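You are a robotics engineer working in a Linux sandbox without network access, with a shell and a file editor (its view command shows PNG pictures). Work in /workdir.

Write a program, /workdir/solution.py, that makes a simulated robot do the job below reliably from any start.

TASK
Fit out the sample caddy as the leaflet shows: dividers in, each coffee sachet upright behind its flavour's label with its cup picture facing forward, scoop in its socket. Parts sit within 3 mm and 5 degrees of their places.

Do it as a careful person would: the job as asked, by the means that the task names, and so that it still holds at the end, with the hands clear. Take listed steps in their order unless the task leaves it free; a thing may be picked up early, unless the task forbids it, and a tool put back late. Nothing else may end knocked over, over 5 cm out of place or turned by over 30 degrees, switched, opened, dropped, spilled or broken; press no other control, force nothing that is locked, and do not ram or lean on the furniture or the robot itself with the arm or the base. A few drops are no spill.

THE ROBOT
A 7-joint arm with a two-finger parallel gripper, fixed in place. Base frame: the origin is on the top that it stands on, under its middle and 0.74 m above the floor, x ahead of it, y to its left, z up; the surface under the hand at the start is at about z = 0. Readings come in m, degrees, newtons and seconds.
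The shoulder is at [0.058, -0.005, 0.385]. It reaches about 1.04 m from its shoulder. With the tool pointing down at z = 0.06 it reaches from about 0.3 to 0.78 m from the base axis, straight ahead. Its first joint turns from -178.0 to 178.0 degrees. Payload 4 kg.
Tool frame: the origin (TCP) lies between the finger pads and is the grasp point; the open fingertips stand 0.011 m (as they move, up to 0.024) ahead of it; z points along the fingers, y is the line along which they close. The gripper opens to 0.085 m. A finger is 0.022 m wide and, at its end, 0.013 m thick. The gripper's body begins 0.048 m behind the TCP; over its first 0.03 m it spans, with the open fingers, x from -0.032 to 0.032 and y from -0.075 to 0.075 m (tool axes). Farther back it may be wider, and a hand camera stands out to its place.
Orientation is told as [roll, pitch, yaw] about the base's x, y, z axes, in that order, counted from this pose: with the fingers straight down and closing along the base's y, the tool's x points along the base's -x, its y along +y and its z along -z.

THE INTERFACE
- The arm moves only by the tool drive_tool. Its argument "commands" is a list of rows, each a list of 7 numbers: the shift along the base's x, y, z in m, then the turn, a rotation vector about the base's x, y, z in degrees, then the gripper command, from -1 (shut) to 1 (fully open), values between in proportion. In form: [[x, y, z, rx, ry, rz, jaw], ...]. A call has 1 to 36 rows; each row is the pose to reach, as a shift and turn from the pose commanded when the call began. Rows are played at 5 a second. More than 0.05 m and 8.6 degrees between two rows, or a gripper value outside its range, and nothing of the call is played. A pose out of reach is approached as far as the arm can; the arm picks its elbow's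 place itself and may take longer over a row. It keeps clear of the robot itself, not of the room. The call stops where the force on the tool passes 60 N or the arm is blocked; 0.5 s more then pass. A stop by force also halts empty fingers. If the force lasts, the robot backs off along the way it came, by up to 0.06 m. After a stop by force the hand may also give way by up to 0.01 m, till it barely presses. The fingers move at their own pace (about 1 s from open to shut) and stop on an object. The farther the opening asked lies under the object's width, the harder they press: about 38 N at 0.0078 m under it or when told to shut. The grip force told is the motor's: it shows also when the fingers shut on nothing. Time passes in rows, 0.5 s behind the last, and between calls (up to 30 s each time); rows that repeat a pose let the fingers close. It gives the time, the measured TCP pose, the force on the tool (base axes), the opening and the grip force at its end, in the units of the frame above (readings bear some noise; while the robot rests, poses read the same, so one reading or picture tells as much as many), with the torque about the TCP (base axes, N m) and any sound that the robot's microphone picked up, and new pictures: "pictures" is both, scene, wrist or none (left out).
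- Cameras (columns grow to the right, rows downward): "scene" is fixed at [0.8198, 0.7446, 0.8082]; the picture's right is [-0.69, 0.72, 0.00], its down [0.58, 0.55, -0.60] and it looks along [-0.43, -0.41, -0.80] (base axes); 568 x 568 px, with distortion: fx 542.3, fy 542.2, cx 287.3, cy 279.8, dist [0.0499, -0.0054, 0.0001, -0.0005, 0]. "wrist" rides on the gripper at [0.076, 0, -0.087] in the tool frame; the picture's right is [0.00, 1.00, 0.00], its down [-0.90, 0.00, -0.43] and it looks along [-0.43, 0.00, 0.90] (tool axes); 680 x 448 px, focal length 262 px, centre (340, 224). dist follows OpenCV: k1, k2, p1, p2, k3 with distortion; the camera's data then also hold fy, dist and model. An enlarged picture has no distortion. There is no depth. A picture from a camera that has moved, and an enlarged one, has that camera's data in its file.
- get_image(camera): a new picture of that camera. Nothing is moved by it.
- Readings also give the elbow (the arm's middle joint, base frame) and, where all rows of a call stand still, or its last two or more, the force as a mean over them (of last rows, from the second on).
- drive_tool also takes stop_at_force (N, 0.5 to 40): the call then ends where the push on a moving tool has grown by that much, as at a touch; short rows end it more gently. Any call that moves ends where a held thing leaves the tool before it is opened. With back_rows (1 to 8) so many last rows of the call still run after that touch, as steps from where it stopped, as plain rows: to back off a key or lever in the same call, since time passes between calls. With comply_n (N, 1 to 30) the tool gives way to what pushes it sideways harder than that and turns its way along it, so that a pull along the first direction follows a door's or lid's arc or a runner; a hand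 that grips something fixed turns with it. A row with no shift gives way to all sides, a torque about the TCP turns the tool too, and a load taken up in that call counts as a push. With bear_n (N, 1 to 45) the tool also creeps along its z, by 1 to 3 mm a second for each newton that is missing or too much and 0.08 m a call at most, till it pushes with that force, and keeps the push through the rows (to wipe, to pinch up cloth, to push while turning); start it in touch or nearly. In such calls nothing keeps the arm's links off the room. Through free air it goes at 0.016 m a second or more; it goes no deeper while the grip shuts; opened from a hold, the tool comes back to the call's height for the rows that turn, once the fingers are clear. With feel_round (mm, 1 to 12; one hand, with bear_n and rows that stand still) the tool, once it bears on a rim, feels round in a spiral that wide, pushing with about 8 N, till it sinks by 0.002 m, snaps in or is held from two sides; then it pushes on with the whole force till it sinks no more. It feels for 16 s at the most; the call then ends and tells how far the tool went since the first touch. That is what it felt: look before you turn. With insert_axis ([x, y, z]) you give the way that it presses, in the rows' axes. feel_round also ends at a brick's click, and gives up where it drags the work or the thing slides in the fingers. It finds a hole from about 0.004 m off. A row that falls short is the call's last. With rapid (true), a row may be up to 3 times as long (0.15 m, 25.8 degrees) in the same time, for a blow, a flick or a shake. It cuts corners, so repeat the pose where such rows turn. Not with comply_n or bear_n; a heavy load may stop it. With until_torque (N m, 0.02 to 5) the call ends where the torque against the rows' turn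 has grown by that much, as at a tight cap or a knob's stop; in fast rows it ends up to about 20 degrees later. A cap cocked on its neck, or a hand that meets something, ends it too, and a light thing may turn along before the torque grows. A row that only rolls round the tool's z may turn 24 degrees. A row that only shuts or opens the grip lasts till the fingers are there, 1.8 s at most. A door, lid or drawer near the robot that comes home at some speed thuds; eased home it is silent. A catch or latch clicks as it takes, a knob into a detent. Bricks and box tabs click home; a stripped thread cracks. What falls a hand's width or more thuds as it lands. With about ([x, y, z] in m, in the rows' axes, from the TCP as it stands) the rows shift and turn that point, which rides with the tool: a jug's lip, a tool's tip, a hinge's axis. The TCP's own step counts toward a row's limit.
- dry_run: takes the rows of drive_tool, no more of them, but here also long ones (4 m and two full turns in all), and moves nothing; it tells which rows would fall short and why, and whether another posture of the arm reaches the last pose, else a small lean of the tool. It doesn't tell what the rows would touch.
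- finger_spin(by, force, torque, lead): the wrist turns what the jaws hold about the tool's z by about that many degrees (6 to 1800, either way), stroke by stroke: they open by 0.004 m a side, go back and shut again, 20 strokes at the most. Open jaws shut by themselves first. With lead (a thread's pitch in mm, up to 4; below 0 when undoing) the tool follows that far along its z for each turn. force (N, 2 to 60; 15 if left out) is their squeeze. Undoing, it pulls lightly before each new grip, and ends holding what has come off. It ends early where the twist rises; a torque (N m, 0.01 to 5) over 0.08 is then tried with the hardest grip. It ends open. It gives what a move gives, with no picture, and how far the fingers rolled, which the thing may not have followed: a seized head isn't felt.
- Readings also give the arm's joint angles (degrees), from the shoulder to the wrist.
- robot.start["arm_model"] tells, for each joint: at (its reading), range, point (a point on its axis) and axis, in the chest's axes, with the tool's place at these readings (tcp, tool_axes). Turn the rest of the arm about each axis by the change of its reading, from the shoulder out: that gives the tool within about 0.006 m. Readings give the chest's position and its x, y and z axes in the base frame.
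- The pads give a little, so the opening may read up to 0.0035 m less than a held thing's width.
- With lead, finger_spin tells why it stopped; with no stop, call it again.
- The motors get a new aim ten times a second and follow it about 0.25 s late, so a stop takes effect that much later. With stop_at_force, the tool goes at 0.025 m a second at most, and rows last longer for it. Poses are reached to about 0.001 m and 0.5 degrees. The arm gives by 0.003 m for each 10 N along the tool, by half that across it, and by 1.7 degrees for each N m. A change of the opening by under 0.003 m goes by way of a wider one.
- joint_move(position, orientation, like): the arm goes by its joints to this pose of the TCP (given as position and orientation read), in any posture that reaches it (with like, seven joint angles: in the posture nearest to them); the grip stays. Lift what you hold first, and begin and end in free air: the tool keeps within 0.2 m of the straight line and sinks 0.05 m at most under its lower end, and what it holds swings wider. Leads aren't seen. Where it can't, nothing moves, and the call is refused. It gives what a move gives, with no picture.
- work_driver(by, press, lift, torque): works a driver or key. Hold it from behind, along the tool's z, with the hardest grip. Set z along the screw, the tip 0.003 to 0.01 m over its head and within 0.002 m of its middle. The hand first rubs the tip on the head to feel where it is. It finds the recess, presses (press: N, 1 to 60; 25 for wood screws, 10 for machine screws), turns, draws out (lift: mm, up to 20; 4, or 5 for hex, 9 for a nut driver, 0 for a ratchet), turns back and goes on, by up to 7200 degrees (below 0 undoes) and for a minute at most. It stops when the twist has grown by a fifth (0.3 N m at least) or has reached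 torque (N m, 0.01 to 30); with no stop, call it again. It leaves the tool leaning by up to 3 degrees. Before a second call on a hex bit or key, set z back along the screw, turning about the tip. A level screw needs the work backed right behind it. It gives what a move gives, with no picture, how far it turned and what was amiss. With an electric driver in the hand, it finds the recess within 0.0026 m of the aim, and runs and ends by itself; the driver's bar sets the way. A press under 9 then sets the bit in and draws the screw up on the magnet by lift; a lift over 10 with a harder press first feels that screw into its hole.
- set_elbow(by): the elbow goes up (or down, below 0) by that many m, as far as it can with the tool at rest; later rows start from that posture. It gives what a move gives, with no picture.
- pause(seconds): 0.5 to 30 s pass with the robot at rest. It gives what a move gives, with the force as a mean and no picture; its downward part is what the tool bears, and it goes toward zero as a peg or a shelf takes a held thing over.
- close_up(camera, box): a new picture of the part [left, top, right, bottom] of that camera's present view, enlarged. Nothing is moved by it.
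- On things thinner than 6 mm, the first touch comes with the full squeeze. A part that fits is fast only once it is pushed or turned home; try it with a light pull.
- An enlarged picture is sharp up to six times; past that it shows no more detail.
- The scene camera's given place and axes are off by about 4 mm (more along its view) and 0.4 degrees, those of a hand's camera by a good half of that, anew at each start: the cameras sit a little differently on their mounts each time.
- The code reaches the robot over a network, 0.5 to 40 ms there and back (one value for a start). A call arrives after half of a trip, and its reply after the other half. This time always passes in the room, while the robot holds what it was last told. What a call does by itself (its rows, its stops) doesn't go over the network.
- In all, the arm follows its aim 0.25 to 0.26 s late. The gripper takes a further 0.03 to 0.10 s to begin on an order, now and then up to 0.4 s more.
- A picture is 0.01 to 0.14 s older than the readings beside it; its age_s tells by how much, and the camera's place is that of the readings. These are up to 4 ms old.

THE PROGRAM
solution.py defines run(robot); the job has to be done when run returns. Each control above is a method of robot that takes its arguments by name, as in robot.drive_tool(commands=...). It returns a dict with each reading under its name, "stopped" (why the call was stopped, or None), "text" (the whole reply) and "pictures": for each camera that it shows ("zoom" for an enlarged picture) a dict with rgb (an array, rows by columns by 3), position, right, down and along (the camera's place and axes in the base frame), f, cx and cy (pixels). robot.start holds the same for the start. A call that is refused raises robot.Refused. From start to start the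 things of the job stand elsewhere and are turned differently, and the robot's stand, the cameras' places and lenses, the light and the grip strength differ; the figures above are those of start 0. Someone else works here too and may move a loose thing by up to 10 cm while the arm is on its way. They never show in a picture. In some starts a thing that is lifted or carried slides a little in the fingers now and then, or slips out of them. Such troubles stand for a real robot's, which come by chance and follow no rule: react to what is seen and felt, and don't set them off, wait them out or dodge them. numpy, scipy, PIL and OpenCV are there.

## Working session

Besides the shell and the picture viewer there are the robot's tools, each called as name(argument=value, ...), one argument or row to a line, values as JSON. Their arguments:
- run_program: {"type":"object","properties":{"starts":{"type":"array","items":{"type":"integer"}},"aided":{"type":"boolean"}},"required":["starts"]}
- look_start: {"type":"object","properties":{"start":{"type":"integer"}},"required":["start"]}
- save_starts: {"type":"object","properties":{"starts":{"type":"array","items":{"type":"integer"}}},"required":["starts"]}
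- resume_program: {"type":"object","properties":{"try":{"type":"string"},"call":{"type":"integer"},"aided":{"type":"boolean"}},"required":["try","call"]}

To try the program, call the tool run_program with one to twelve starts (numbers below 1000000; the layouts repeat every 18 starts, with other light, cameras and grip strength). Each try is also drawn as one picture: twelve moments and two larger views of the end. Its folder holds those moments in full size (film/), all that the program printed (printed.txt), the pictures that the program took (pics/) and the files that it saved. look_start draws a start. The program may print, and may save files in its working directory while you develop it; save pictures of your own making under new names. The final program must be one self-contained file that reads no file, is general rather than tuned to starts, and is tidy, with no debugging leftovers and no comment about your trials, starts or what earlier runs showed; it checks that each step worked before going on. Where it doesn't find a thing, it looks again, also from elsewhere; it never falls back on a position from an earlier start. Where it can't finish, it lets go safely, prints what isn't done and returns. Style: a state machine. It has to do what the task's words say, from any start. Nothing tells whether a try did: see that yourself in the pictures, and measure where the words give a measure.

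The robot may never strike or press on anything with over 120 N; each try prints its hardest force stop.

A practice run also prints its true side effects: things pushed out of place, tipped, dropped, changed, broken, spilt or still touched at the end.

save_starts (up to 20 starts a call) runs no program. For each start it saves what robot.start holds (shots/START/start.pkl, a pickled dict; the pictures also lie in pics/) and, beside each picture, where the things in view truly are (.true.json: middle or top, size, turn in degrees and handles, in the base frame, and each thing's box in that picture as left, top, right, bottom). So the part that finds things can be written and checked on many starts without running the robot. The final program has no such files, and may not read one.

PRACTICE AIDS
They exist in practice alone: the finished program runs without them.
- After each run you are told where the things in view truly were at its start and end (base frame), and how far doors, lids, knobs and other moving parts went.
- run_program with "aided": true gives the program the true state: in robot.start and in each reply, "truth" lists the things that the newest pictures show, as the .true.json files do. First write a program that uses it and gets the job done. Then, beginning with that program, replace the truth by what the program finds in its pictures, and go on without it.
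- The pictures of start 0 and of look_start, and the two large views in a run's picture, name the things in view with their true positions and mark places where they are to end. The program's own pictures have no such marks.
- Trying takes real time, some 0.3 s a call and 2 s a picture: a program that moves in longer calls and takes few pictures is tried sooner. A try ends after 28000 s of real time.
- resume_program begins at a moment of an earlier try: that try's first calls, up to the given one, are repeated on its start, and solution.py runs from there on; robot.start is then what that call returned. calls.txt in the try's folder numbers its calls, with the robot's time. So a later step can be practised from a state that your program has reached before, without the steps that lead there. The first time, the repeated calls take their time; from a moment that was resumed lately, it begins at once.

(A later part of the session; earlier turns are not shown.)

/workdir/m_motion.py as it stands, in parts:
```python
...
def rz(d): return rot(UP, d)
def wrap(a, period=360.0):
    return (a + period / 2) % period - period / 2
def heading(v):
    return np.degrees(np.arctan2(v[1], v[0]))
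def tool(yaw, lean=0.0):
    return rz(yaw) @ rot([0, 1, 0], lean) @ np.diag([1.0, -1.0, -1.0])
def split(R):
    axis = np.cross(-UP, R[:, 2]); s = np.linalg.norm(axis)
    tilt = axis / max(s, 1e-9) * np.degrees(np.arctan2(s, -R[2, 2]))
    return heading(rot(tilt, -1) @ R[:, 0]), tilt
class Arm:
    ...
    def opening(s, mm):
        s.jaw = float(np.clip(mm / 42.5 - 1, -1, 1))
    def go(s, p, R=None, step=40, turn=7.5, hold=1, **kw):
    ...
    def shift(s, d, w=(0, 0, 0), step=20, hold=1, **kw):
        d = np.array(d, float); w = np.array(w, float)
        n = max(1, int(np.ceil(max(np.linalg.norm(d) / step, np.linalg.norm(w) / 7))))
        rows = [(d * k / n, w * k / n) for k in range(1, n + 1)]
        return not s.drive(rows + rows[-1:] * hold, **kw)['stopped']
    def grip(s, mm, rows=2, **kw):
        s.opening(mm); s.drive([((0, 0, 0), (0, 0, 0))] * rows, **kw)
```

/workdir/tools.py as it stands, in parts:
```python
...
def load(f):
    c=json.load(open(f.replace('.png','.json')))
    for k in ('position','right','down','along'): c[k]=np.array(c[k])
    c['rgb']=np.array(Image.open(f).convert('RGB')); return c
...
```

```bash
cd /workdir; for d in $(ls -d runs/*/ | tail -8); do echo $d; sed 's/array//g; s/np.float64//g; s/  */ /g' $d/log.txt | cut -c1-300 | python3 -c "
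import sys,re
for l in sys.stdin:
    m=re.search(r'slid \[(.*?)\]',l)
    if m and max(abs(float(x)) for x in m.group(1).split())<=1 and l.strip().endswith('0) []'): continue
    m=re.search(r'tries 1 z (\d+) err \[(.*?)\]',l)
    if m and max(abs(float(x)) for x in m.group(2).split())<=1: continue
    print('  ',l.rstrip())
"; done
```

```text
runs/009_start1/
    NEW 8.8 ('caddy leaflet', ([-76., 325., 133.]), 12.0, 0)
   long divider (0, 65) t 39.0 lean 0 w 4.1 4.1 4.1 slid [ 1. -1. -0.] (0.0, 1) []
   vanilla nut sachet (215, 55) t 141.2 lean 0 w 2.5 2.5 2.5 slid [ 0. -2. 0.] (0.0, 1) []
    tries 1 z 13 err [-2. 1. 0.] (1.0, 0)
   medium roast sachet (215, -55) t 238.2 lean 0 w 2.5 2.5 2.5 slid [-0. -2. 0.] (0.0, 0) []
    tries 1 z 14 err [-2. -0. 0.] (0.0, 0)
runs/009_start11/
    NEW 4.3 ('caddy board', ([ 0., 0., 19.]), 0.0, 0)
    NEW 15.8 ('sample caddy', ([ 11., -75., 34.]), 0.0, 0)
   vanilla nut sachet (215, 55) t 136.6 lean 0 w 2.5 2.5 2.5 slid [ 0. 2. -0.] (0.0, 0) []
   medium roast sachet (215, -55) t 233.2 lean -9 w 2.5 2.5 2.5 slid [-0. -0. 0.] (0.0, 1) []
   vanilla nut sachet (215, -110) t 271.3 lean -16 w 3.6 3.6 3.6 slid [ 0. -2. -0.] (0.0, 0) []
runs/009_start12/
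    NEW 8.7 ('caddy leaflet', ([-100., 329., 133.]), 4.0, 0)
   short divider (-305, -70) t 80.6 lean 0 w 3.8 3.8 3.8 slid [-0. 1. -0.] (90.0, 1) []
   medium roast sachet (-205, 110) t 101.2 lean 0 w 2.4 2.4 2.4 slid [ 0. -0. 5.] (0.0, 0) []
   medium roast sachet (215, -55) t 237.6 lean 0 w 2.4 2.4 2.4 slid [ 1. -1. -0.] (0.0, 1) []
   vanilla nut sachet (215, -110) t 276.3 lean 0 w 2.3 0.1 0.1 slid [-2. 25. 64.] (0.0, 0) ['stopped in row 7: the held thing left the tool; the commanded pose is now the measured one']
   time: 276.3
   position: [0.4591, 0.1922, 0.1837]
   orientation: [0.3, 0.2, 135.0]
   force: [-0.6, -0.2, -0.9]
   torque: [-0.03, 0.0, 0.01]
   width: 0.0001
   finger_force: 22.2
   joint angles: [45.0, 36.6, 28.6, 105.4, -23.8, 44.2, -48.8]
   elbow: [0.2426, 0.1723, 0.7189]
   joints allow a turn about the tool's z of: [160.0, -300.0]
   chest position: [-0.0, 0.0, 0.3851]
   chest axes: [[1.0, 0.0, 0.0], [0.0, 1.0, 0.0], [0.0, 0.0, 1.0]]
runs/009_start14/
    NEW 16.2 ('sample caddy', ([ 11., -75., 34.]), 0.0, 0)
   vanilla nut sachet (215, 55) t 135.1 lean 0 w 0.0 0.0 0.0 slid [ 97. -74. 65.] (0.0, 0) [] SHORT
   time: 135.1
   position: [0.3947, 0.5188, 0.2394]
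   orientation: [0.0, 0.1, -91.3]
   force: [0.2, 0.2, 0.7]
   torque: [0.02, -0.03, 0.0]
   width: 0.0
   finger_force: 34.7
   joint angles: [33.5, 80.7, -102.5, 58.8, -91.6, -105.4, 175.2]
   elbow: [0.4109, 0.2182, 0.4584]
   out of reach, approached as far as the arm can: row 4 (row 4: joint 7 at its end (1 is at the shoulder); short by 0.007 m and 1.0 degrees)
   joints allow a turn about the tool's z of: [350.0, 0.0]
   chest position: [-0.0001, 0.0002, 0.3848]
   chest axes: [[1.0, 0.0, 0.0], [0.0, 1.0, 0.0], [0.0, 0.0, 1.0]]
   chocolate sachet (215, 0) t 178.6 lean -4 w 0.1 0.1 0.1 slid [-3. 26. 64.] (0.0, 0) []
   time: 178.6
   position: [0.4303, 0.4505, 0.2606]
   orientation: [0.1, 4.0, 89.9]
   force: [0.9, 0.6, -0.1]
   torque: [0.0, 0.02, 0.01]
   width: 0.0001
   finger_force: 34.5
   joint angles: [25.6, 70.3, -85.7, 62.0, -109.4, -99.5, 2.2]
   elbow: [0.4193, 0.1591, 0.5319]
   joints allow a turn about the tool's z of: [190.0, -170.0]
   chest position: [-0.0001, 0.0002, 0.3848]
   chest axes: [[1.0, 0.0, 0.0], [0.0, 1.0, 0.0], [0.0, 0.0, 1.0]]
   vanilla nut sachet (-205, 0) t 197.0 lean 0 w 2.5 2.5 2.5 slid [ 0. -0. -0.] (-1.0, 0) [] SHORT
    tries 4 z 70 err [-28. 9. 56.] (-1.0, 0)
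   medium roast sachet (215, -55) t 221.8 lean -9 w 0.1 0.1 0.1 slid [-79. -14. 78.] (0.0, 0) [] SHORT
   time: 221.8
   position: [0.4644, 0.2532, 0.2692]
   orientation: [0.2, 7.1, -91.1]
   force: [-0.1, 0.2, -0.4]
   torque: [-0.03, 0.01, -0.02]
   width: 0.0001
   finger_force: 34.4
   joint angles: [-3.6, 89.3, -124.3, 95.6, -93.7, -117.0, 175.7]
   elbow: [0.4785, -0.0416, 0.3974]
   out of reach, approached as far as the arm can: row 2 (row 2: joint 6, 7 at its end (1 is at the shoulder); short by 0.01 m and 0.0 degrees)
   joints allow a turn about the tool's z of: [360.0, 0.0]
   chest position: [-0.0001, 0.0002, 0.3848]
   chest axes: [[1.0, 0.0, 0.0], [0.0, 1.0, 0.0], [0.0, 0.0, 1.0]]
   chocolate sachet (-205, -110) t 232.3 lean 0 w 0.0 0.0 0.0 slid [ 88. -57. 80.] (0.0, 0) [] SHORT
   time: 232.3
   position: [0.4555, 0.349, 0.3069]
   orientation: [0.6, 1.7, -91.7]
   force: [0.3, -0.9, 0.5]
   torque: [-0.02, 0.01, 0.01]
   width: 0.0
   finger_force: 34.8
   joint angles: [11.3, 80.2, -117.1, 78.6, -94.1, -116.6, 175.3]
   elbow: [0.4689, 0.0659, 0.4612]
   out of reach, approached as far as the arm can: row 4 (row 4: joint 6, 7 at its end (1 is at the shoulder); short by 0.01 m and 1.0 degrees)
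   joints allow a turn about the tool's z of: [360.0, 0.0]
   chest position: [-0.0001, 0.0002, 0.3848]
   chest axes: [[1.0, 0.0, 0.0], [0.0, 1.0, 0.0], [0.0, 0.0, 1.0]]
   vanilla nut sachet (215, -110) t 241.9 lean -16 w 0.0 0.0 0.0 slid [-48. -36. 11.] (-3.0, 0) [] SHORT
   time: 241.9
   position: [0.4556, 0.2394, 0.3358]
   orientation: [0.1, 14.6, -91.0]
   force: [-0.3, -0.1, -0.4]
   torque: [0.01, -0.02, 0.01]
   width: 0.0
   finger_force: 34.5
   joint angles: [-7.1, 85.7, -132.9, 96.0, -99.5, -117.3, 175.2]
   elbow: [0.4732, -0.0682, 0.424]
   out of reach, approached as far as the arm can: row 4 (row 4: joint 6, 7 at its end (1 is at the shoulder); short by 0.01 m and 1.0 degrees)
   joints allow a turn about the tool's z of: [360.0, 0.0]
   chest position: [-0.0001, 0.0002, 0.3848]
   chest axes: [[1.0, 0.0, 0.0], [0.0, 1.0, 0.0], [0.0, 0.0, 1.0]]
   coffee scoop (310, -47) t 254.3 lean -26 w 0.0 0.0 0.0 slid [129. -26. 140.] (0.0, 0) []
   time: 254.3
   position: [0.4552, 0.3756, 0.3632]
   orientation: [0.1, 26.0, -90.0]
   force: [0.3, 0.8, -1.5]
   torque: [0.0, -0.01, -0.04]
   width: 0.0
   finger_force: 34.9
   joint angles: [4.8, 86.0, -133.9, 88.3, -90.9, -108.0, 175.2]
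   elbow: [0.4793, 0.0178, 0.4205]
   joints allow a turn about the tool's z of: [360.0, 0.0]
   chest position: [-0.0001, 0.0002, 0.3848]
   chest axes: [[1.0, 0.0, 0.0], [0.0, 1.0, 0.0], [0.0, 0.0, 1.0]]
runs/009_start2/
    NEW 4.5 ('caddy board', ([ 0., 0., 19.]), 0.0, 0)
    NEW 4.5 ('caddy leaflet', ([106., 363., 133.]), 5.0, 0)
    tries 2 z 14 err [ 0. -1. 0.] (0.0, 0)
    tries 2 z 14 err [ 1. -1. 0.] (0.0, 0)
   medium roast sachet (215, -55) t 237.7 lean -9 w 2.7 2.7 2.1 slid [ 0. 0. -0.] (0.0, 1) []
runs/009_start3/
    NEW 7.0 ('caddy leaflet', ([-63., 330., 133.]), -9.0, 0)
    tries 2 z 30 err [-0. 0. 0.] (90.0, 0)
    tries 1 z 15 err [-2. -0. 0.] (0.0, 0)
    tries 1 z 14 err [-2. 0. 0.] (0.0, 0)
runs/009_start5/
    NEW 7.3 ('caddy leaflet', ([ 11., 380., 133.]), 1.0, 0)
   vanilla nut sachet (-205, 0) t 218.9 lean 0 w 2.5 2.5 2.5 slid [ 0. 2. -0.] (0.0, 0) []
runs/009_start7/
    NEW 7.7 ('caddy board', ([ 0., 0., 19.]), 0.0, 0)
    NEW 19.1 ('sample caddy', ([ 11., -75., 34.]), 0.0, 0)
   long divider (0, 65) t 37.9 lean 0 w 3.9 3.9 3.9 slid [-0. -0. -0.] (0.0, 1) []
    tries 1 z 14 err [2. 2. 0.] (0.0, 0)
    tries 2 z 14 err [-1. 1. 0.] (0.0, 0)
    tries 1 z 14 err [-2. 1. 0.] (0.0, 0)
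    tries 1 z 14 err [3. 0. 0.] (0.0, 0)
   vanilla nut sachet (215, -110) t 277.4 lean 0 w 3.1 3.1 3.1 slid [ 1. -1. -0.] (0.0, 1) []
    tries 1 z 14 err [-1. 2. 0.] (0.0, 0)
```

```bash
cd /workdir; python3 - <<'E'
import pickle,glob
for i in sorted(int(x.split('/')[1]) for x in glob.glob('shots/*')):
    d=pickle.load(open(f'shots/{i}/start.pkl','rb')); j=d['joint angles']
    print(i,[round(x) for x in j],end='; ')
E
echo; grep -n "" runs/009_start12/calls.txt | tail -8; head -c 900 runs/009_start14/log.txt
```

```text
0 [-23, 38, -56, 83, 32, 76, 145]; 1 [-32, 45, -58, 90, 41, 68, 145]; 2 [-13, 30, -45, 95, 23, 64, 142]; 3 [46, 26, -7, 81, 3, 73, 127]; 4 [60, 19, -4, 94, 2, 67, 115]; 5 [59, 32, -2, 81, 1, 68, 119]; 6 [27, 34, -12, 78, 8, 68, 140]; 7 [22, 36, 46, 92, -28, 64, -150]; 8 [-27, 40, -57, 85, 34, 73, 146]; 9 [42, 17, -7, 96, 2, 67, 130]; 10 [-7, 33, -45, 79, 23, 77, 141]; 11 [87, 23, -5, 88, 2, 69, 87]; 12 [27, 22, -14, 94, 6, 64, 137]; 13 [47, 22, -7, 94, 3, 65, 125]; 14 [78, 32, 11, 80, -6, 69, 114]; 15 [50, 34, -8, 87, 5, 60, 121]; 16 [-23, 39, -57, 91, 35, 69, 139]; 17 [89, 34, 3, 78, -2, 68, 94]; 18 [71, 35, -5, 84, 3, 62, 104]; 19 [-6, 28, 33, 81, -16, 75, -139]; 20 [92, 24, -6, 88, 3, 68, 81]; 21 [60, 31, 4, 80, -2, 69, 124]; 22 [16, 32, -25, 84, 14, 67, 137]; 23 [27, 31, -13, 83, 7, 67, 139]; 24 [40, 16, -8, 100, 2, 65, 132]; 25 [82, 20, -6, 94, 2, 66, 92]; 26 [55, 20, -5, 96, 2, 65, 120]; 27 [55, 32, -8, 85, 5, 63, 116]; 28 [22, 30, -20, 81, 10, 71, 137]; 29 [-3, 20, -41, 96, 14, 69, 139]; 30 [24, 33, 51, 86, -27, 73, -150]; 31 [-2, 37, -37, 90, 25, 61, 138]; 32 [31, 22, -13, 107, 6, 52, 133]; 33 [86, 20, -6, 94, 2, 66, 88]; 34 [87, 29, -8, 84, 4, 67, 84]; 35 [-24, 42, -54, 89, 36, 68, 143]; 41 [41, 18, -8, 100, 3, 63, 130]; 47 [-1, 39, -38, 83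, 25, 67, 139]; 
142:142 270.6 s drive_tool
143:143 273.0 s drive_tool
144:144 274.5 s drive_tool
145:145 276.3 s drive_tool
146:146 276.3 s get_image
147:147 277.7 s drive_tool
148:148 282.6 s drive_tool
149:149 284.0 s drive_tool
   NEW 16.2 ('sample caddy', array([ 11., -75.,  34.]), 0.0, 0)
long divider (0, 115) t 16.2 lean 0 w 3.9 3.9 3.9 slid [ 0.  0. -0.] (0.0, 0) [] 
     tries 1 z 14 err [0. 0. 0.] (0.0, 0)
long divider (0, 65) t 35.7 lean 0 w 4.0 4.0 4.0 slid [-0.  0.  0.] (0.0, 0) [] 
     tries 1 z 14 err [0. 0. 0.] (0.0, 0)
short divider (-305, 70) t 58.5 lean 0 w 3.8 3.8 3.8 slid [0. 1. 1.] (90.0, 0) [] 
     tries 1 z 31 err [ 1. -0.  0.] (91.0, 0)
short divider (-305, -70) t 78.7 lean 0 w 3.9 3.9 3.9 slid [-0. -1. -0.] (90.0, 0) [] 
     tries 1 z 32 err [0. 0. 0.] (91.0, 1)
medium roast sachet (-205, 110) t 99.0 lean 0 w 2.3 2.3 2.3 slid [ 0. -1.  0.] (0.0, 0) [] 
     tries 1 z 14 err [ 0. -1.  0.] (0.0, 0)
chocolate sachet (-205, 55) t 118.5 lean 0 w 2.3 2.3 2.3 slid [ 1. -0.  0.] (0.0, 0) [] 
     tries 1 z 14 err [-1.  0.  0.] (0.0, 0)
vanilla nut sachet (215, 55) t 135.1 lean 0 w 0.0 0.0 0.0 s
```

```bash
cd /workdir; cat > ex6.py <<'E'
def run(robot):
    np.set_printoptions(suppress=True,precision=0)
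    a=Arm(robot); log=open('log.txt','w')
    def P(*x): print(*x,file=log,flush=True)
    th=robot.start['truth']; L=[t for t in th if t['name']=='long divider'][0]
    Y=L['yaw']; B=rz(Y); c=np.array(L['centre'])*1000-B@[0,65,36]
    W=lambda x,y,z:c+B@np.array([x,y,z])
    def things(r): return [(t['name'],B.T@(np.array(t['centre'])*1000-c),wrap(t.get('yaw',0)-Y),t.get('tilt')) for t in r['truth']]
    def near(name,p): 
        l=[t for t in things(a.r) if t[0]==name]
        return min(l,key=lambda t:np.linalg.norm(t[1]-B.T@(p-c))) if l else None
    a.go(np.r_[a.p[:2],370])
    az=heading(W(0,0,0)-a.shoulder); R=tool(min((Y,Y+180),key=lambda y:abs(wrap(y-az))))
    parts=[('medium roast sachet',(-205,110),100),('chocolate sachet',(-205,55),100),('vanilla nut sachet',(-205,0),100),('long divider',(0,65),56),('medium roast sachet',(-205,-55),100),('chocolate sachet',(215,0),100)]
    for it in range(24):
        name,s,h=parts[it%len(parts)]
        a.opening(24); a.go(W(*s,200),R,pictures='wrist'); n=near(name,W(*s,8+h/2))
        if n is None or n[3]>4 or np.linalg.norm(n[1]-[*s,8+h/2])>8: P('skip',name,n); continue
        ctr=W(*n[1]); a.go(ctr+[0,0,h/2+6],R,step=25); a.grip(0); off=a.R.T@(ctr-a.p); w0=a.width; t0=a.r['time']
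        ok=a.shift([0,0,120]); ph='lift'
        if ok: ok=a.go(W(0,0,a.p[2]),R); ph='out'
        if ok: ok=a.go(W(*s,a.p[2]),R); ph='back'
        if ok: ok=a.go(W(*s,h+14+35),R,step=20,pictures='wrist'); ph='down'
        if not ok:
            P(name,ph,'t %.1f'%(a.r['time']-t0),B.T@(a.p-c),a.r['stopped'],a.r.get('sound'),a.width); p=a.p
            a.shift([0,0,20],pictures='both'); P('    ',near(name,p)); continue
        n=near(name,a.p+a.R@off); off2=a.R.T@(W(*n[1])-a.p)
        P(name,'w %.1f %.1f'%(w0,a.width),'slid',off2-off,n[2:])
        a.go(W(*s,8+h/2+26)-R@off2,R,step=10); a.shift([0,0,-30],step=5,stop_at_force=4); a.grip(14); a.shift([0,0,60])
E
cat m_motion.py ex6.py > solution.py
```

```text
(no output)
```

run_program(
  starts=[12,30],
  aided=true,
)

```text
start 12: the program ran to its end; ended at 346 s after 212 calls; force stops 0; side effects: none; picture: runs/010_start12/film.png
truly, at the start (base frame, m): long divider middle [0.392, 0.025, 0.036], turned 135.0 degrees; long divider middle [0.357, -0.011, 0.036], turned 135.0 degrees; short divider middle [0.704, -0.095, 0.036], turned -135.0 degrees; short divider middle [0.605, -0.194, 0.036], turned -135.0 degrees; medium roast sachet middle [0.506, -0.152, 0.058], turned 135.0 degrees; medium roast sachet middle [0.325, 0.262, 0.058], turned 135.0 degrees; medium roast sachet middle [0.622, -0.035, 0.058], turned -45.0 degrees; chocolate sachet middle [0.661, 0.004, 0.058], turned 135.0 degrees; chocolate sachet middle [0.286, 0.223, 0.058], turned -45.0 degrees; chocolate sachet middle [0.544, -0.113, 0.058], turned 135.0 degrees; vanilla nut sachet middle [0.583, -0.074, 0.058], turned 135.0 degrees; vanilla nut sachet middle [0.247, 0.184, 0.058], turned 135.0 degrees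; vanilla nut sachet middle [0.364, 0.301, 0.058], turned 135.0 degrees; coffee scoop middle [0.253, 0.323, 0.063], turned 135.0 degrees; sample caddy middle [0.484, 0.132, 0.034], turned 135.0 degrees; caddy board middle [0.438, 0.071, 0.019], turned 135.0 degrees
truly, at the end (base frame, m): long divider middle [0.392, 0.025, 0.036], turned 135.0 degrees; long divider middle [0.357, -0.011, 0.036], turned 135.0 degrees; short divider middle [0.704, -0.095, 0.036], turned -135.0 degrees; short divider middle [0.605, -0.194, 0.036], turned -135.0 degrees; medium roast sachet middle [0.506, -0.152, 0.058], turned 135.0 degrees; medium roast sachet middle [0.325, 0.262, 0.058], turned 135.0 degrees; medium roast sachet middle [0.622, -0.035, 0.058], turned -45.0 degrees; chocolate sachet middle [0.661, 0.004, 0.058], turned 135.0 degrees; chocolate sachet middle [0.285, 0.224, 0.058], turned -45.0 degrees; chocolate sachet middle [0.433, 0.079, 0.058], turned 135.0 degrees; vanilla nut sachet middle [0.484, 0.026, 0.058], turned 134.0 degrees; vanilla nut sachet middle [0.247, 0.184, 0.058], turned 135.0 degrees; vanilla nut sachet middle [0.364, 0.301, 0.058], turned 135.0 degrees; coffee scoop middle [0.253, 0.323, 0.063], turned 135.0 degrees; sample caddy middle [0.484, 0.132, 0.034], turned 135.0 degrees; caddy board middle [0.438, 0.071, 0.019], turned 135.0 degrees

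start 30: the program ran to its end; ended at 431 s after 265 calls; force stops 0; side effects: none; picture: runs/010_start30/film.png
truly, at the start (base frame, m): long divider middle [0.392, 0.025, 0.036], turned 135.0 degrees; long divider middle [0.357, -0.011, 0.036], turned 135.0 degrees; short divider middle [0.704, -0.095, 0.036], turned -135.0 degrees; short divider middle [0.605, -0.194, 0.036], turned -135.0 degrees; medium roast sachet middle [0.506, -0.152, 0.058], turned 135.0 degrees; medium roast sachet middle [0.325, 0.262, 0.058], turned 135.0 degrees; medium roast sachet middle [0.622, -0.035, 0.058], turned -45.0 degrees; chocolate sachet middle [0.661, 0.004, 0.058], turned 135.0 degrees; chocolate sachet middle [0.286, 0.223, 0.058], turned -45.0 degrees; chocolate sachet middle [0.544, -0.113, 0.058], turned 135.0 degrees; vanilla nut sachet middle [0.583, -0.074, 0.058], turned 135.0 degrees; vanilla nut sachet middle [0.247, 0.184, 0.058], turned 135.0 degrees; vanilla nut sachet middle [0.364, 0.301, 0.058], turned 135.0 degrees; coffee scoop middle [0.253, 0.323, 0.063], turned 135.0 degrees; sample caddy middle [0.484, 0.132, 0.034], turned 135.0 degrees; caddy board middle [0.438, 0.071, 0.019], turned 135.0 degrees
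truly, at the end (base frame, m): long divider middle [0.394, 0.024, 0.036], turned 135.0 degrees; long divider middle [0.357, -0.011, 0.036], turned 135.0 degrees; short divider middle [0.704, -0.095, 0.036], turned -135.0 degrees; short divider middle [0.605, -0.194, 0.036], turned -135.0 degrees; medium roast sachet middle [0.506, -0.153, 0.058], turned 135.0 degrees; medium roast sachet middle [0.325, 0.262, 0.058], turned 135.0 degrees; medium roast sachet middle [0.621, -0.035, 0.058], turned -45.0 degrees; chocolate sachet middle [0.661, 0.004, 0.058], turned 135.0 degrees; chocolate sachet middle [0.287, 0.221, 0.058], turned -45.0 degrees; chocolate sachet middle [0.542, -0.112, 0.058], turned 135.0 degrees; vanilla nut sachet middle [0.582, -0.074, 0.058], turned 135.0 degrees; vanilla nut sachet middle [0.248, 0.184, 0.058], turned 135.0 degrees; vanilla nut sachet middle [0.364, 0.301, 0.058], turned 135.0 degrees; coffee scoop middle [0.253, 0.323, 0.063], turned 135.0 degrees; sample caddy middle [0.484, 0.132, 0.034], turned 135.0 degrees; caddy board middle [0.438, 0.071, 0.019], turned 135.0 degrees
```

```bash
cd /workdir; for d in $(ls -d runs/*/ | tail -2); do echo $d; sed 's/array//g; s/np.float64//g; s/  */ /g; s/ sachet//g' $d/log.txt | cut -c1-200 | grep -n "" | grep -v -P 'slid \[ ?(-?[01]\. ?){3}\] \(-?(0|180)\.0, 0\)'; done
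```

```text
runs/010_start12/
1:medium roast w 2.8 2.6 slid [ 0. -0. 4.] (0.0, 0)
2:chocolate back t 4.8 [-28. 8. 234.] stopped in row 3: the held thing left the tool; the commanded pose is now the measured one None 0.0
3: ('chocolate', ([ 9., -2., 58.]), 0.0, 0)
6:medium roast w 2.6 2.6 slid [ 1. -1. 0.] (-180.0, 1)
8:medium roast w 2.5 2.5 slid [ 1. -1. 5.] (0.0, 0)
9:skip chocolate ('chocolate', ([-205., -110., 58.]), 0.0, 0)
12:medium roast w 2.6 2.6 slid [-0. 0. 5.] (-180.0, 0)
13:chocolate lift t 2.0 [212. -0. 233.] stopped in row 7: the held thing left the tool; the commanded pose is now the measured one None 0.1
14: ('chocolate', ([215., -0., 58.]), 178.0, 0)
15:medium roast w 2.3 2.3 slid [-0. 0. -0.] (0.0, 1)
16:skip chocolate ('chocolate', ([-205., -110., 58.]), 0.0, 0)
17:vanilla nut back t 4.6 [ -0. -1. 234.] stopped in row 1: the held thing left the tool; the commanded pose is now the measured one None 0.1
18: ('vanilla nut', ([-64., -1., 58.]), -1.0, 0)
21:chocolate w 2.4 2.4 slid [ 1. -0. 4.] (-180.0, 0)
23:skip chocolate ('chocolate', ([-205., -110., 58.]), 0.0, 0)
24:skip vanilla nut ('vanilla nut', ([-64., -1., 58.]), -1.0, 0)
runs/010_start30/
11:medium roast w 2.7 2.7 slid [ 0. -1. 0.] (-180.0, 1)
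14:chocolate w 2.7 2.7 slid [0. 2. 0.] (0.0, 0)
19:medium roast w 2.5 2.5 slid [ 0. -2. -1.] (0.0, 0)
21:vanilla nut w 2.2 2.2 slid [ 0. -2. -0.] (0.0, 0)
```

```bash
mkdir -p /workdir/src; cd /workdir; cat > src/a_geo.py <<'E'
"""Fit out the sample caddy: dividers, sachets behind their labels, scoop.

Lengths are in mm and angles in degrees. A pose is a 4 x 4 matrix in the base frame.
The frame of a part has its origin in the middle of its foot, x along it, y from its
front to its back and z up.
"""
from dataclasses import dataclass, field
from itertools import product

import cv2
import numpy as np
from scipy.ndimage import gaussian_filter1d
from scipy.optimize import least_squares
from scipy.spatial.transform import Rotation

# ---------------------------------------------------------------------------- geometry

X, Y, Z = np.eye(3)


def pose(at=(0, 0, 0), turn=(0, 0, 0)):
    """Poses from positions and rotation vectors; both may be stacked."""
    at, turn = np.broadcast_arrays(np.asarray(at, float), np.asarray(turn, float))
    T = np.zeros(at.shape[:-1] + (4, 4))
    R = Rotation.from_rotvec(np.radians(turn.reshape(-1, 3))).as_matrix()
    T[..., :3, :3], T[..., :3, 3], T[..., 3, 3] = R.reshape(at.shape + (3,)), at, 1
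    return T


def turned(axis, angle):
    return pose(turn=np.multiply.outer(angle, axis))


def inverse(T):
    return np.linalg.inv(T)


def apply(T, points):
    return np.asarray(points, float) @ np.swapaxes(T[..., :3, :3], -1, -2) + T[..., None, :3, 3]


def spot(T, point=(0, 0, 0)):
    return T[..., :3, :3] @ np.asarray(point, float) + T[..., :3, 3]


def turn_of(T):
    return Rotation.from_matrix(T[..., :3, :3]).as_rotvec(degrees=True)


def norm(v):
    return np.linalg.norm(v, axis=-1)


def unit(v):
    return v / np.maximum(norm(v), 1e-9)[..., None]


def dot(a, b):
    return (a * b).sum(-1)


def wrap(angle, period=360):
    return (angle + period / 2) % period - period / 2


def heading(v):
    return np.degrees(np.arctan2(v[..., 1], v[..., 0]))


def angle_about(axis, a, b):
    return np.degrees(np.arctan2(dot(axis, np.cross(a, b)), dot(a, b) - dot(a, axis) * dot(b, axis)))


def angle_between(a, b):
    return np.degrees(np.arccos(np.clip(dot(unit(a), unit(b)), -1, 1)))


def grid(*axes):
    return np.stack(np.meshgrid(*axes, indexing="ij"), -1).reshape(-1, len(axes)).astype(float)


def span(low, high, step):
    return np.linspace(low, high, int(np.ceil(abs(high - low) / step)) + 1)


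E
cat > t_kin.py <<'E'
exec(open('src/a_geo.py').read())
import pickle,glob,re
np.set_printoptions(suppress=True,precision=1)
def joints(T,S,U,F,H,swivel):
    z=T[...,:3,2]; reach=T[...,:3,3]-H*z-S; d=norm(reach); a=unit(reach)
    side=unit(np.cross(Z,a)); up=np.cross(a,side); s=np.radians(swivel)
    along=(U*U-F*F+d*d)/(2*d); E=a*along[...,None]+(up*np.cos(s)+side*np.sin(s))*np.sqrt(np.maximum(U*U-along**2,1))[...,None]
    f=unit(reach-E); a4=unit(np.cross(E,f)); a6=unit(np.cross(f,z))
    return np.stack([d,angle_between(E,f),angle_about(f,a4,a6),angle_between(f,z),angle_about(z,a6,T[...,:3,1])],-1)
for i in (0,1,3,7,14,19):
    d=pickle.load(open(f'shots/{i}/start.pkl','rb')); m=d['arm_model']; P=np.array(m['point'])*1000; c=np.array(d['chest position'])*1000
    T=pose(np.array(d['position'])*1000); T[:3,:3]=Rotation.from_euler('xyz',d['orientation'],degrees=True).as_matrix()@np.diag([-1,1,-1])
    S=np.r_[P[0,:2],P[1,2]]+c; U=norm(P[3]-P[1]); F=norm(P[5]-P[3]); H=norm(np.array(m['tcp'])*1000-P[5])
    r=spot(T,[0,0,-H])-S; a=unit(r); side=unit(np.cross(Z,a)); e=np.array(d['elbow'])*1000-S
    sw=np.degrees(np.arctan2(e@side,e@np.cross(a,side)))
    print(S,np.array([U,F,H,sw]),joints(T,S,U,F,H,sw),d['joint angles'][3:])
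# mat colours
for i in sorted(int(x.split('/')[1]) for x in glob.glob('shots/*')):
    d=pickle.load(open(f'shots/{i}/start.pkl','rb')); o=[]
    for cam in ('scene','wrist'):
        im=cv2.GaussianBlur(d['pictures'][cam]['rgb'].astype('f4'),(0,0),1)+8; L=np.log(im); a=L[...,1]-L[...,0]; b=L[...,1]-L[...,2]
        m=(a>.22)&(b>0.03)&(b<.5)&(im[...,1]>45)
        if m.sum()>500: o.append('%.2f %.2f %d'%(np.median(a[m]),np.median(b[m]),np.median(im[...,1][m])))
    print(i,'|'.join(o),end='; ')
E
python3 t_kin.py
```

```text
[ 59.9   0.1 384.7] [420.8 314.5 309.5 -35.1] [549.1  84.5 -31.5  75.8  35.3] [83.1, 31.8, 75.5, 145.2]
[ 59.9   0.  384.8] [420.8 314.4 309.5 -41.8] [517.4  91.8 -41.9  68.9  36.6] [90.4, 40.8, 67.7, 145.0]
[ 59.9   0.  384.8] [420.8 314.4 309.5  -4.8] [563.7  80.9  -4.3  73.1  54.6] [80.7, 3.1, 73.0, 126.6]
[ 60.2   0.  384.7] [420.8 314.4 309.5  27.3] [521.8  90.8  28.2  63.9 -29.9] [91.9, -28.0, 64.0, -149.7]
[ 59.9   0.2 384.8] [420.8 314.3 309.5   4.9] [568.6  79.7   4.8  68.6  67.6] [80.0, -6.0, 68.7, 113.5]
[ 59.9   0.  384.8] [420.8 314.4 309.5  16.9] [567.3  80.   15.   75.1 -39.7] [81.0, -15.7, 75.3, -139.3]
0 0.25 0.20 82|0.27 0.21 93; 1 0.28 0.30 125|0.22 0.23 137; 2 0.26 0.16 98|0.29 0.14 89; 3 0.27 0.18 110|0.27 0.19 83; 4 0.23 0.19 121|0.26 0.16 129; 5 0.25 0.16 119|0.34 0.09 108; 6 0.23 0.26 93|0.23 0.26 119; 7 0.23 0.23 141|0.22 0.25 116; 8 0.30 0.14 99|0.28 0.16 110; 9 0.25 0.18 98|0.24 0.21 105; 10 0.25 0.19 118|0.22 0.24 138; 11 0.24 0.24 126|0.25 0.23 118; 12 0.23 0.22 134|0.27 0.17 130; 13 0.24 0.26 91|0.25 0.24 94; 14 0.26 0.20 94|0.27 0.20 91; 15 0.23 0.27 107; 16 0.22 0.24 102; 17 0.23 0.17 119; 18 0.22 0.19 117|0.24 0.18 100; 19 0.25 0.16 114; 20 0.23 0.19 99|0.23 0.21 99; 21 0.23 0.18 105|0.25 0.17 98; 22 0.26 0.25 93|0.23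 0.25 94; 23 0.22 0.26 97; 24 0.25 0.21 96|0.23 0.24 90; 25 0.25 0.17 104|0.25 0.20 105; 26 0.23 0.20 109; 27 0.23 0.22 98|0.22 0.25 102; 28 0.26 0.23 126|0.24 0.25 132; 29 0.22 0.21 156; 30 0.23 0.23 111; 31 0.25 0.18 124|0.28 0.17 100; 32 0.23 0.21 244|0.23 0.21 135; 33 ; 34 0.24 0.21 115|0.29 0.16 103; 35 0.30 0.14 96|0.25 0.16 102; 41 0.30 0.20 124|0.24 0.22 105; 47 0.24 0.21 149|0.23 0.24 137; 
```

```bash
cd /workdir && ls -la . src runs && cat src/a_geo.py && cat m_motion.py
```

```text
.:
total 96
drwxr-xr-x  7 agent agent 4096 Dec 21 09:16 .
drwxr-xr-x 22 root  root  4096 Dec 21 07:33 ..
-rw-r--r--  1 agent agent 1492 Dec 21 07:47 base.py
-rw-r--r--  1 agent agent 3312 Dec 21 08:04 calib0.py
-rw-r--r--  1 agent agent 1253 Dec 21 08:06 ex3.py
-rw-r--r--  1 agent agent 2950 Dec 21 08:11 ex4.py
-rw-r--r--  1 agent agent 3377 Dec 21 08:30 ex5.py
-rw-r--r--  1 agent agent 1990 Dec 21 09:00 ex6.py
-rw-r--r--  1 agent agent  983 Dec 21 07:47 explore1.py
-rw-r--r--  1 agent agent 1962 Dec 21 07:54 explore2.py
-rw-r--r--  1 agent agent  988 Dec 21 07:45 lay.py
-rw-r--r--  1 agent agent 3027 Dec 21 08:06 m_motion.py
-rw-r--r--  1 agent agent  590 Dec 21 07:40 mont.py
-rw-r--r--  1 agent agent  400 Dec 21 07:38 montage.py
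-rw-r--r--  1 agent agent  184 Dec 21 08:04 mount0.npy
drwxr-xr-x  2 agent agent 4096 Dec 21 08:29 pics
drwxr-xr-x 18 agent agent 4096 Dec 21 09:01 runs
drwxr-xr-x 40 agent agent 4096 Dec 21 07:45 shots
-rw-r--r--  1 agent agent 5017 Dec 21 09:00 solution.py
drwxr-xr-x  2 agent agent 4096 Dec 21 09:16 src
drwxr-xr-x  3 agent agent 4096 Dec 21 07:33 start0
-rw-r--r--  1 agent agent 1726 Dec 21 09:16 t_kin.py
-rw-r--r--  1 agent agent 1819 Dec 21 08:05 tools.py

runs:
total 72
drwxr-xr-x 18 agent agent 4096 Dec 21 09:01 .
drwxr-xr-x  7 agent agent 4096 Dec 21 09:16 ..
drwxr-xr-x  3 agent agent 4096 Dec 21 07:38 002_start1
drwxr-xr-x  4 agent agent 4096 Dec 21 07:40 003_start0
drwxr-xr-x  4 agent agent 4096 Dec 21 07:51 005_start0
drwxr-xr-x  4 agent agent 4096 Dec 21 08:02 006_start0
drwxr-xr-x  4 agent agent 4096 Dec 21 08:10 007_start0
drwxr-xr-x  4 agent agent 4096 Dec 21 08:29 008_start0
drwxr-xr-x  4 agent agent 4096 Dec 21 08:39 009_start1
drwxr-xr-x  4 agent agent 4096 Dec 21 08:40 009_start11
drwxr-xr-x  4 agent agent 4096 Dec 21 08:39 009_start12
drwxr-xr-x  4 agent agent 4096 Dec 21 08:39 009_start14
drwxr-xr-x  4 agent agent 4096 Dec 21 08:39 009_start2
drwxr-xr-x  4 agent agent 4096 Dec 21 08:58 009_start3
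drwxr-xr-x  4 agent agent 4096 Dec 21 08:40 009_start5
drwxr-xr-x  4 agent agent 4096 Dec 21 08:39 009_start7
drwxr-xr-x  4 agent agent 4096 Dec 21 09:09 010_start12
drwxr-xr-x  4 agent agent 4096 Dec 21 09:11 010_start30

src:
total 12
drwxr-xr-x 2 agent agent 4096 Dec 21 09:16 .
drwxr-xr-x 7 agent agent 4096 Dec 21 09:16 ..
-rw-r--r-- 1 agent agent 2246 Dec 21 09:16 a_geo.py
"""Fit out the sample caddy: dividers, sachets behind their labels, scoop.

Lengths are in mm and angles in degrees. A pose is a 4 x 4 matrix in the base frame.
The frame of a part has its origin in the middle of its foot, x along it, y from its
front to its back and z up.
"""
from dataclasses import dataclass, field
from itertools import product

import cv2
import numpy as np
from scipy.ndimage import gaussian_filter1d
from scipy.optimize import least_squares
from scipy.spatial.transform import Rotation

# ---------------------------------------------------------------------------- geometry

X, Y, Z = np.eye(3)


def pose(at=(0, 0, 0), turn=(0, 0, 0)):
    """Poses from positions and rotation vectors; both may be stacked."""
    at, turn = np.broadcast_arrays(np.asarray(at, float), np.asarray(turn, float))
    T = np.zeros(at.shape[:-1] + (4, 4))
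    R = Rotation.from_rotvec(np.radians(turn.reshape(-1, 3))).as_matrix()
    T[..., :3, :3], T[..., :3, 3], T[..., 3, 3] = R.reshape(at.shape + (3,)), at, 1
    return T


def turned(axis, angle):
    return pose(turn=np.multiply.outer(angle, axis))


def inverse(T):
    return np.linalg.inv(T)


def apply(T, points):
    return np.asarray(points, float) @ np.swapaxes(T[..., :3, :3], -1, -2) + T[..., None, :3, 3]


def spot(T, point=(0, 0, 0)):
    return T[..., :3, :3] @ np.asarray(point, float) + T[..., :3, 3]


def turn_of(T):
    return Rotation.from_matrix(T[..., :3, :3]).as_rotvec(degrees=True)


def norm(v):
    return np.linalg.norm(v, axis=-1)


def unit(v):
    return v / np.maximum(norm(v), 1e-9)[..., None]


def dot(a, b):
    return (a * b).sum(-1)


def wrap(angle, period=360):
    return (angle + period / 2) % period - period / 2


def heading(v):
    return np.degrees(np.arctan2(v[..., 1], v[..., 0]))


def angle_about(axis, a, b):
    return np.degrees(np.arctan2(dot(axis, np.cross(a, b)), dot(a, b) - dot(a, axis) * dot(b, axis)))


def angle_between(a, b):
    return np.degrees(np.arccos(np.clip(dot(unit(a), unit(b)), -1, 1)))


def grid(*axes):
    return np.stack(np.meshgrid(*axes, indexing="ij"), -1).reshape(-1, len(axes)).astype(float)


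def span(low, high, step):
    return np.linspace(low, high, int(np.ceil(abs(high - low) / step)) + 1)


import numpy as np, cv2
from scipy.spatial.transform import Rotation as Rot
UP = np.array([0.0, 0.0, 1.0])
def rot(axis, degrees):
    return Rot.from_rotvec(np.asarray(axis, float) * degrees, degrees=True).as_matrix()
def rz(d): return rot(UP, d)
def wrap(a, period=360.0):
    return (a + period / 2) % period - period / 2
def heading(v):
    return np.degrees(np.arctan2(v[1], v[0]))
def tool(yaw, lean=0.0):
    return rz(yaw) @ rot([0, 1, 0], lean) @ np.diag([1.0, -1.0, -1.0])
def split(R):
    axis = np.cross(-UP, R[:, 2]); s = np.linalg.norm(axis)
    tilt = axis / max(s, 1e-9) * np.degrees(np.arctan2(s, -R[2, 2]))
    return heading(rot(tilt, -1) @ R[:, 0]), tilt
class Arm:
    def __init__(s, robot):
        s.robot = robot; s.jaw = 1.0
        s.shoulder = np.array([60., 0, 385.]); s.hand=310.
        s.note(robot.start)
    def note(s, r):
        s.r = r
        s.p = np.array(r['position']) * 1000
        s.R = Rot.from_euler('xyz', r['orientation'], degrees=True).as_matrix() @ np.diag([-1., 1., -1.])
        s.F = np.array(r.get('mean force', r['force'])); s.T=np.array(r['torque']); s.width = r['width'] * 1000
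        s.short = 'out of reach' in r['text']
        return r
    def drive(s, rows, **kw):
        "rows: (shift mm, turn deg)"
        return s.note(s.robot.drive_tool(commands=[[*map(float, np.array(d) / 1000), *map(float, w), float(s.jaw)] for d, w in rows], **kw))
    def az(s, p, R):
        return heading(p - s.hand * R[:, 2] - s.shoulder)
    def opening(s, mm):
        s.jaw = float(np.clip(mm / 42.5 - 1, -1, 1))
    def go(s, p, R=None, step=40, turn=7.5, hold=1, **kw):
        R = s.R if R is None else R
        p0, R0 = s.p, s.R
        y0, t0 = split(R0); y1, t1 = split(R)
        a0 = s.az(p0, R0); j7 = s.r['joint angles'][6]
        u0 = j7 + wrap(y0 - a0 - j7)
        a1 = s.az(p, R)
        dy = wrap(a1 - a0) + wrap(y1 - a1) - u0
        if abs(wrap(y1 - y0)) < 15: dy = wrap(y1 - y0)
        n = max(1, int(np.ceil(max(np.linalg.norm(p - p0) / step, (abs(dy) + np.linalg.norm(t1 - t0)) / turn))))
        path = [(p0 + (p - p0) * k, rot(t0 + (t1 - t0) * k, 1) @ tool(y0 + dy * k)) for k in np.arange(1, n + 1) / n]
        while path:
            part, path = path[:22], path[22:]
            rows = [(q - p0, Rot.from_matrix(Q @ R0.T).as_rotvec(degrees=True)) for q, Q in part]
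            p0, R0 = part[-1]
            r = s.drive(rows + rows[-1:] * (0 if path else hold), **(kw if not path else {k: v for k, v in kw.items() if k != 'pictures'}))
            if r['stopped'] or s.short: return False
        return True
    def shift(s, d, w=(0, 0, 0), step=20, hold=1, **kw):
        d = np.array(d, float); w = np.array(w, float)
        n = max(1, int(np.ceil(max(np.linalg.norm(d) / step, np.linalg.norm(w) / 7))))
        rows = [(d * k / n, w * k / n) for k in range(1, n + 1)]
        return not s.drive(rows + rows[-1:] * hold, **kw)['stopped']
    def grip(s, mm, rows=2, **kw):
        s.opening(mm); s.drive([((0, 0, 0), (0, 0, 0))] * rows, **kw)
```

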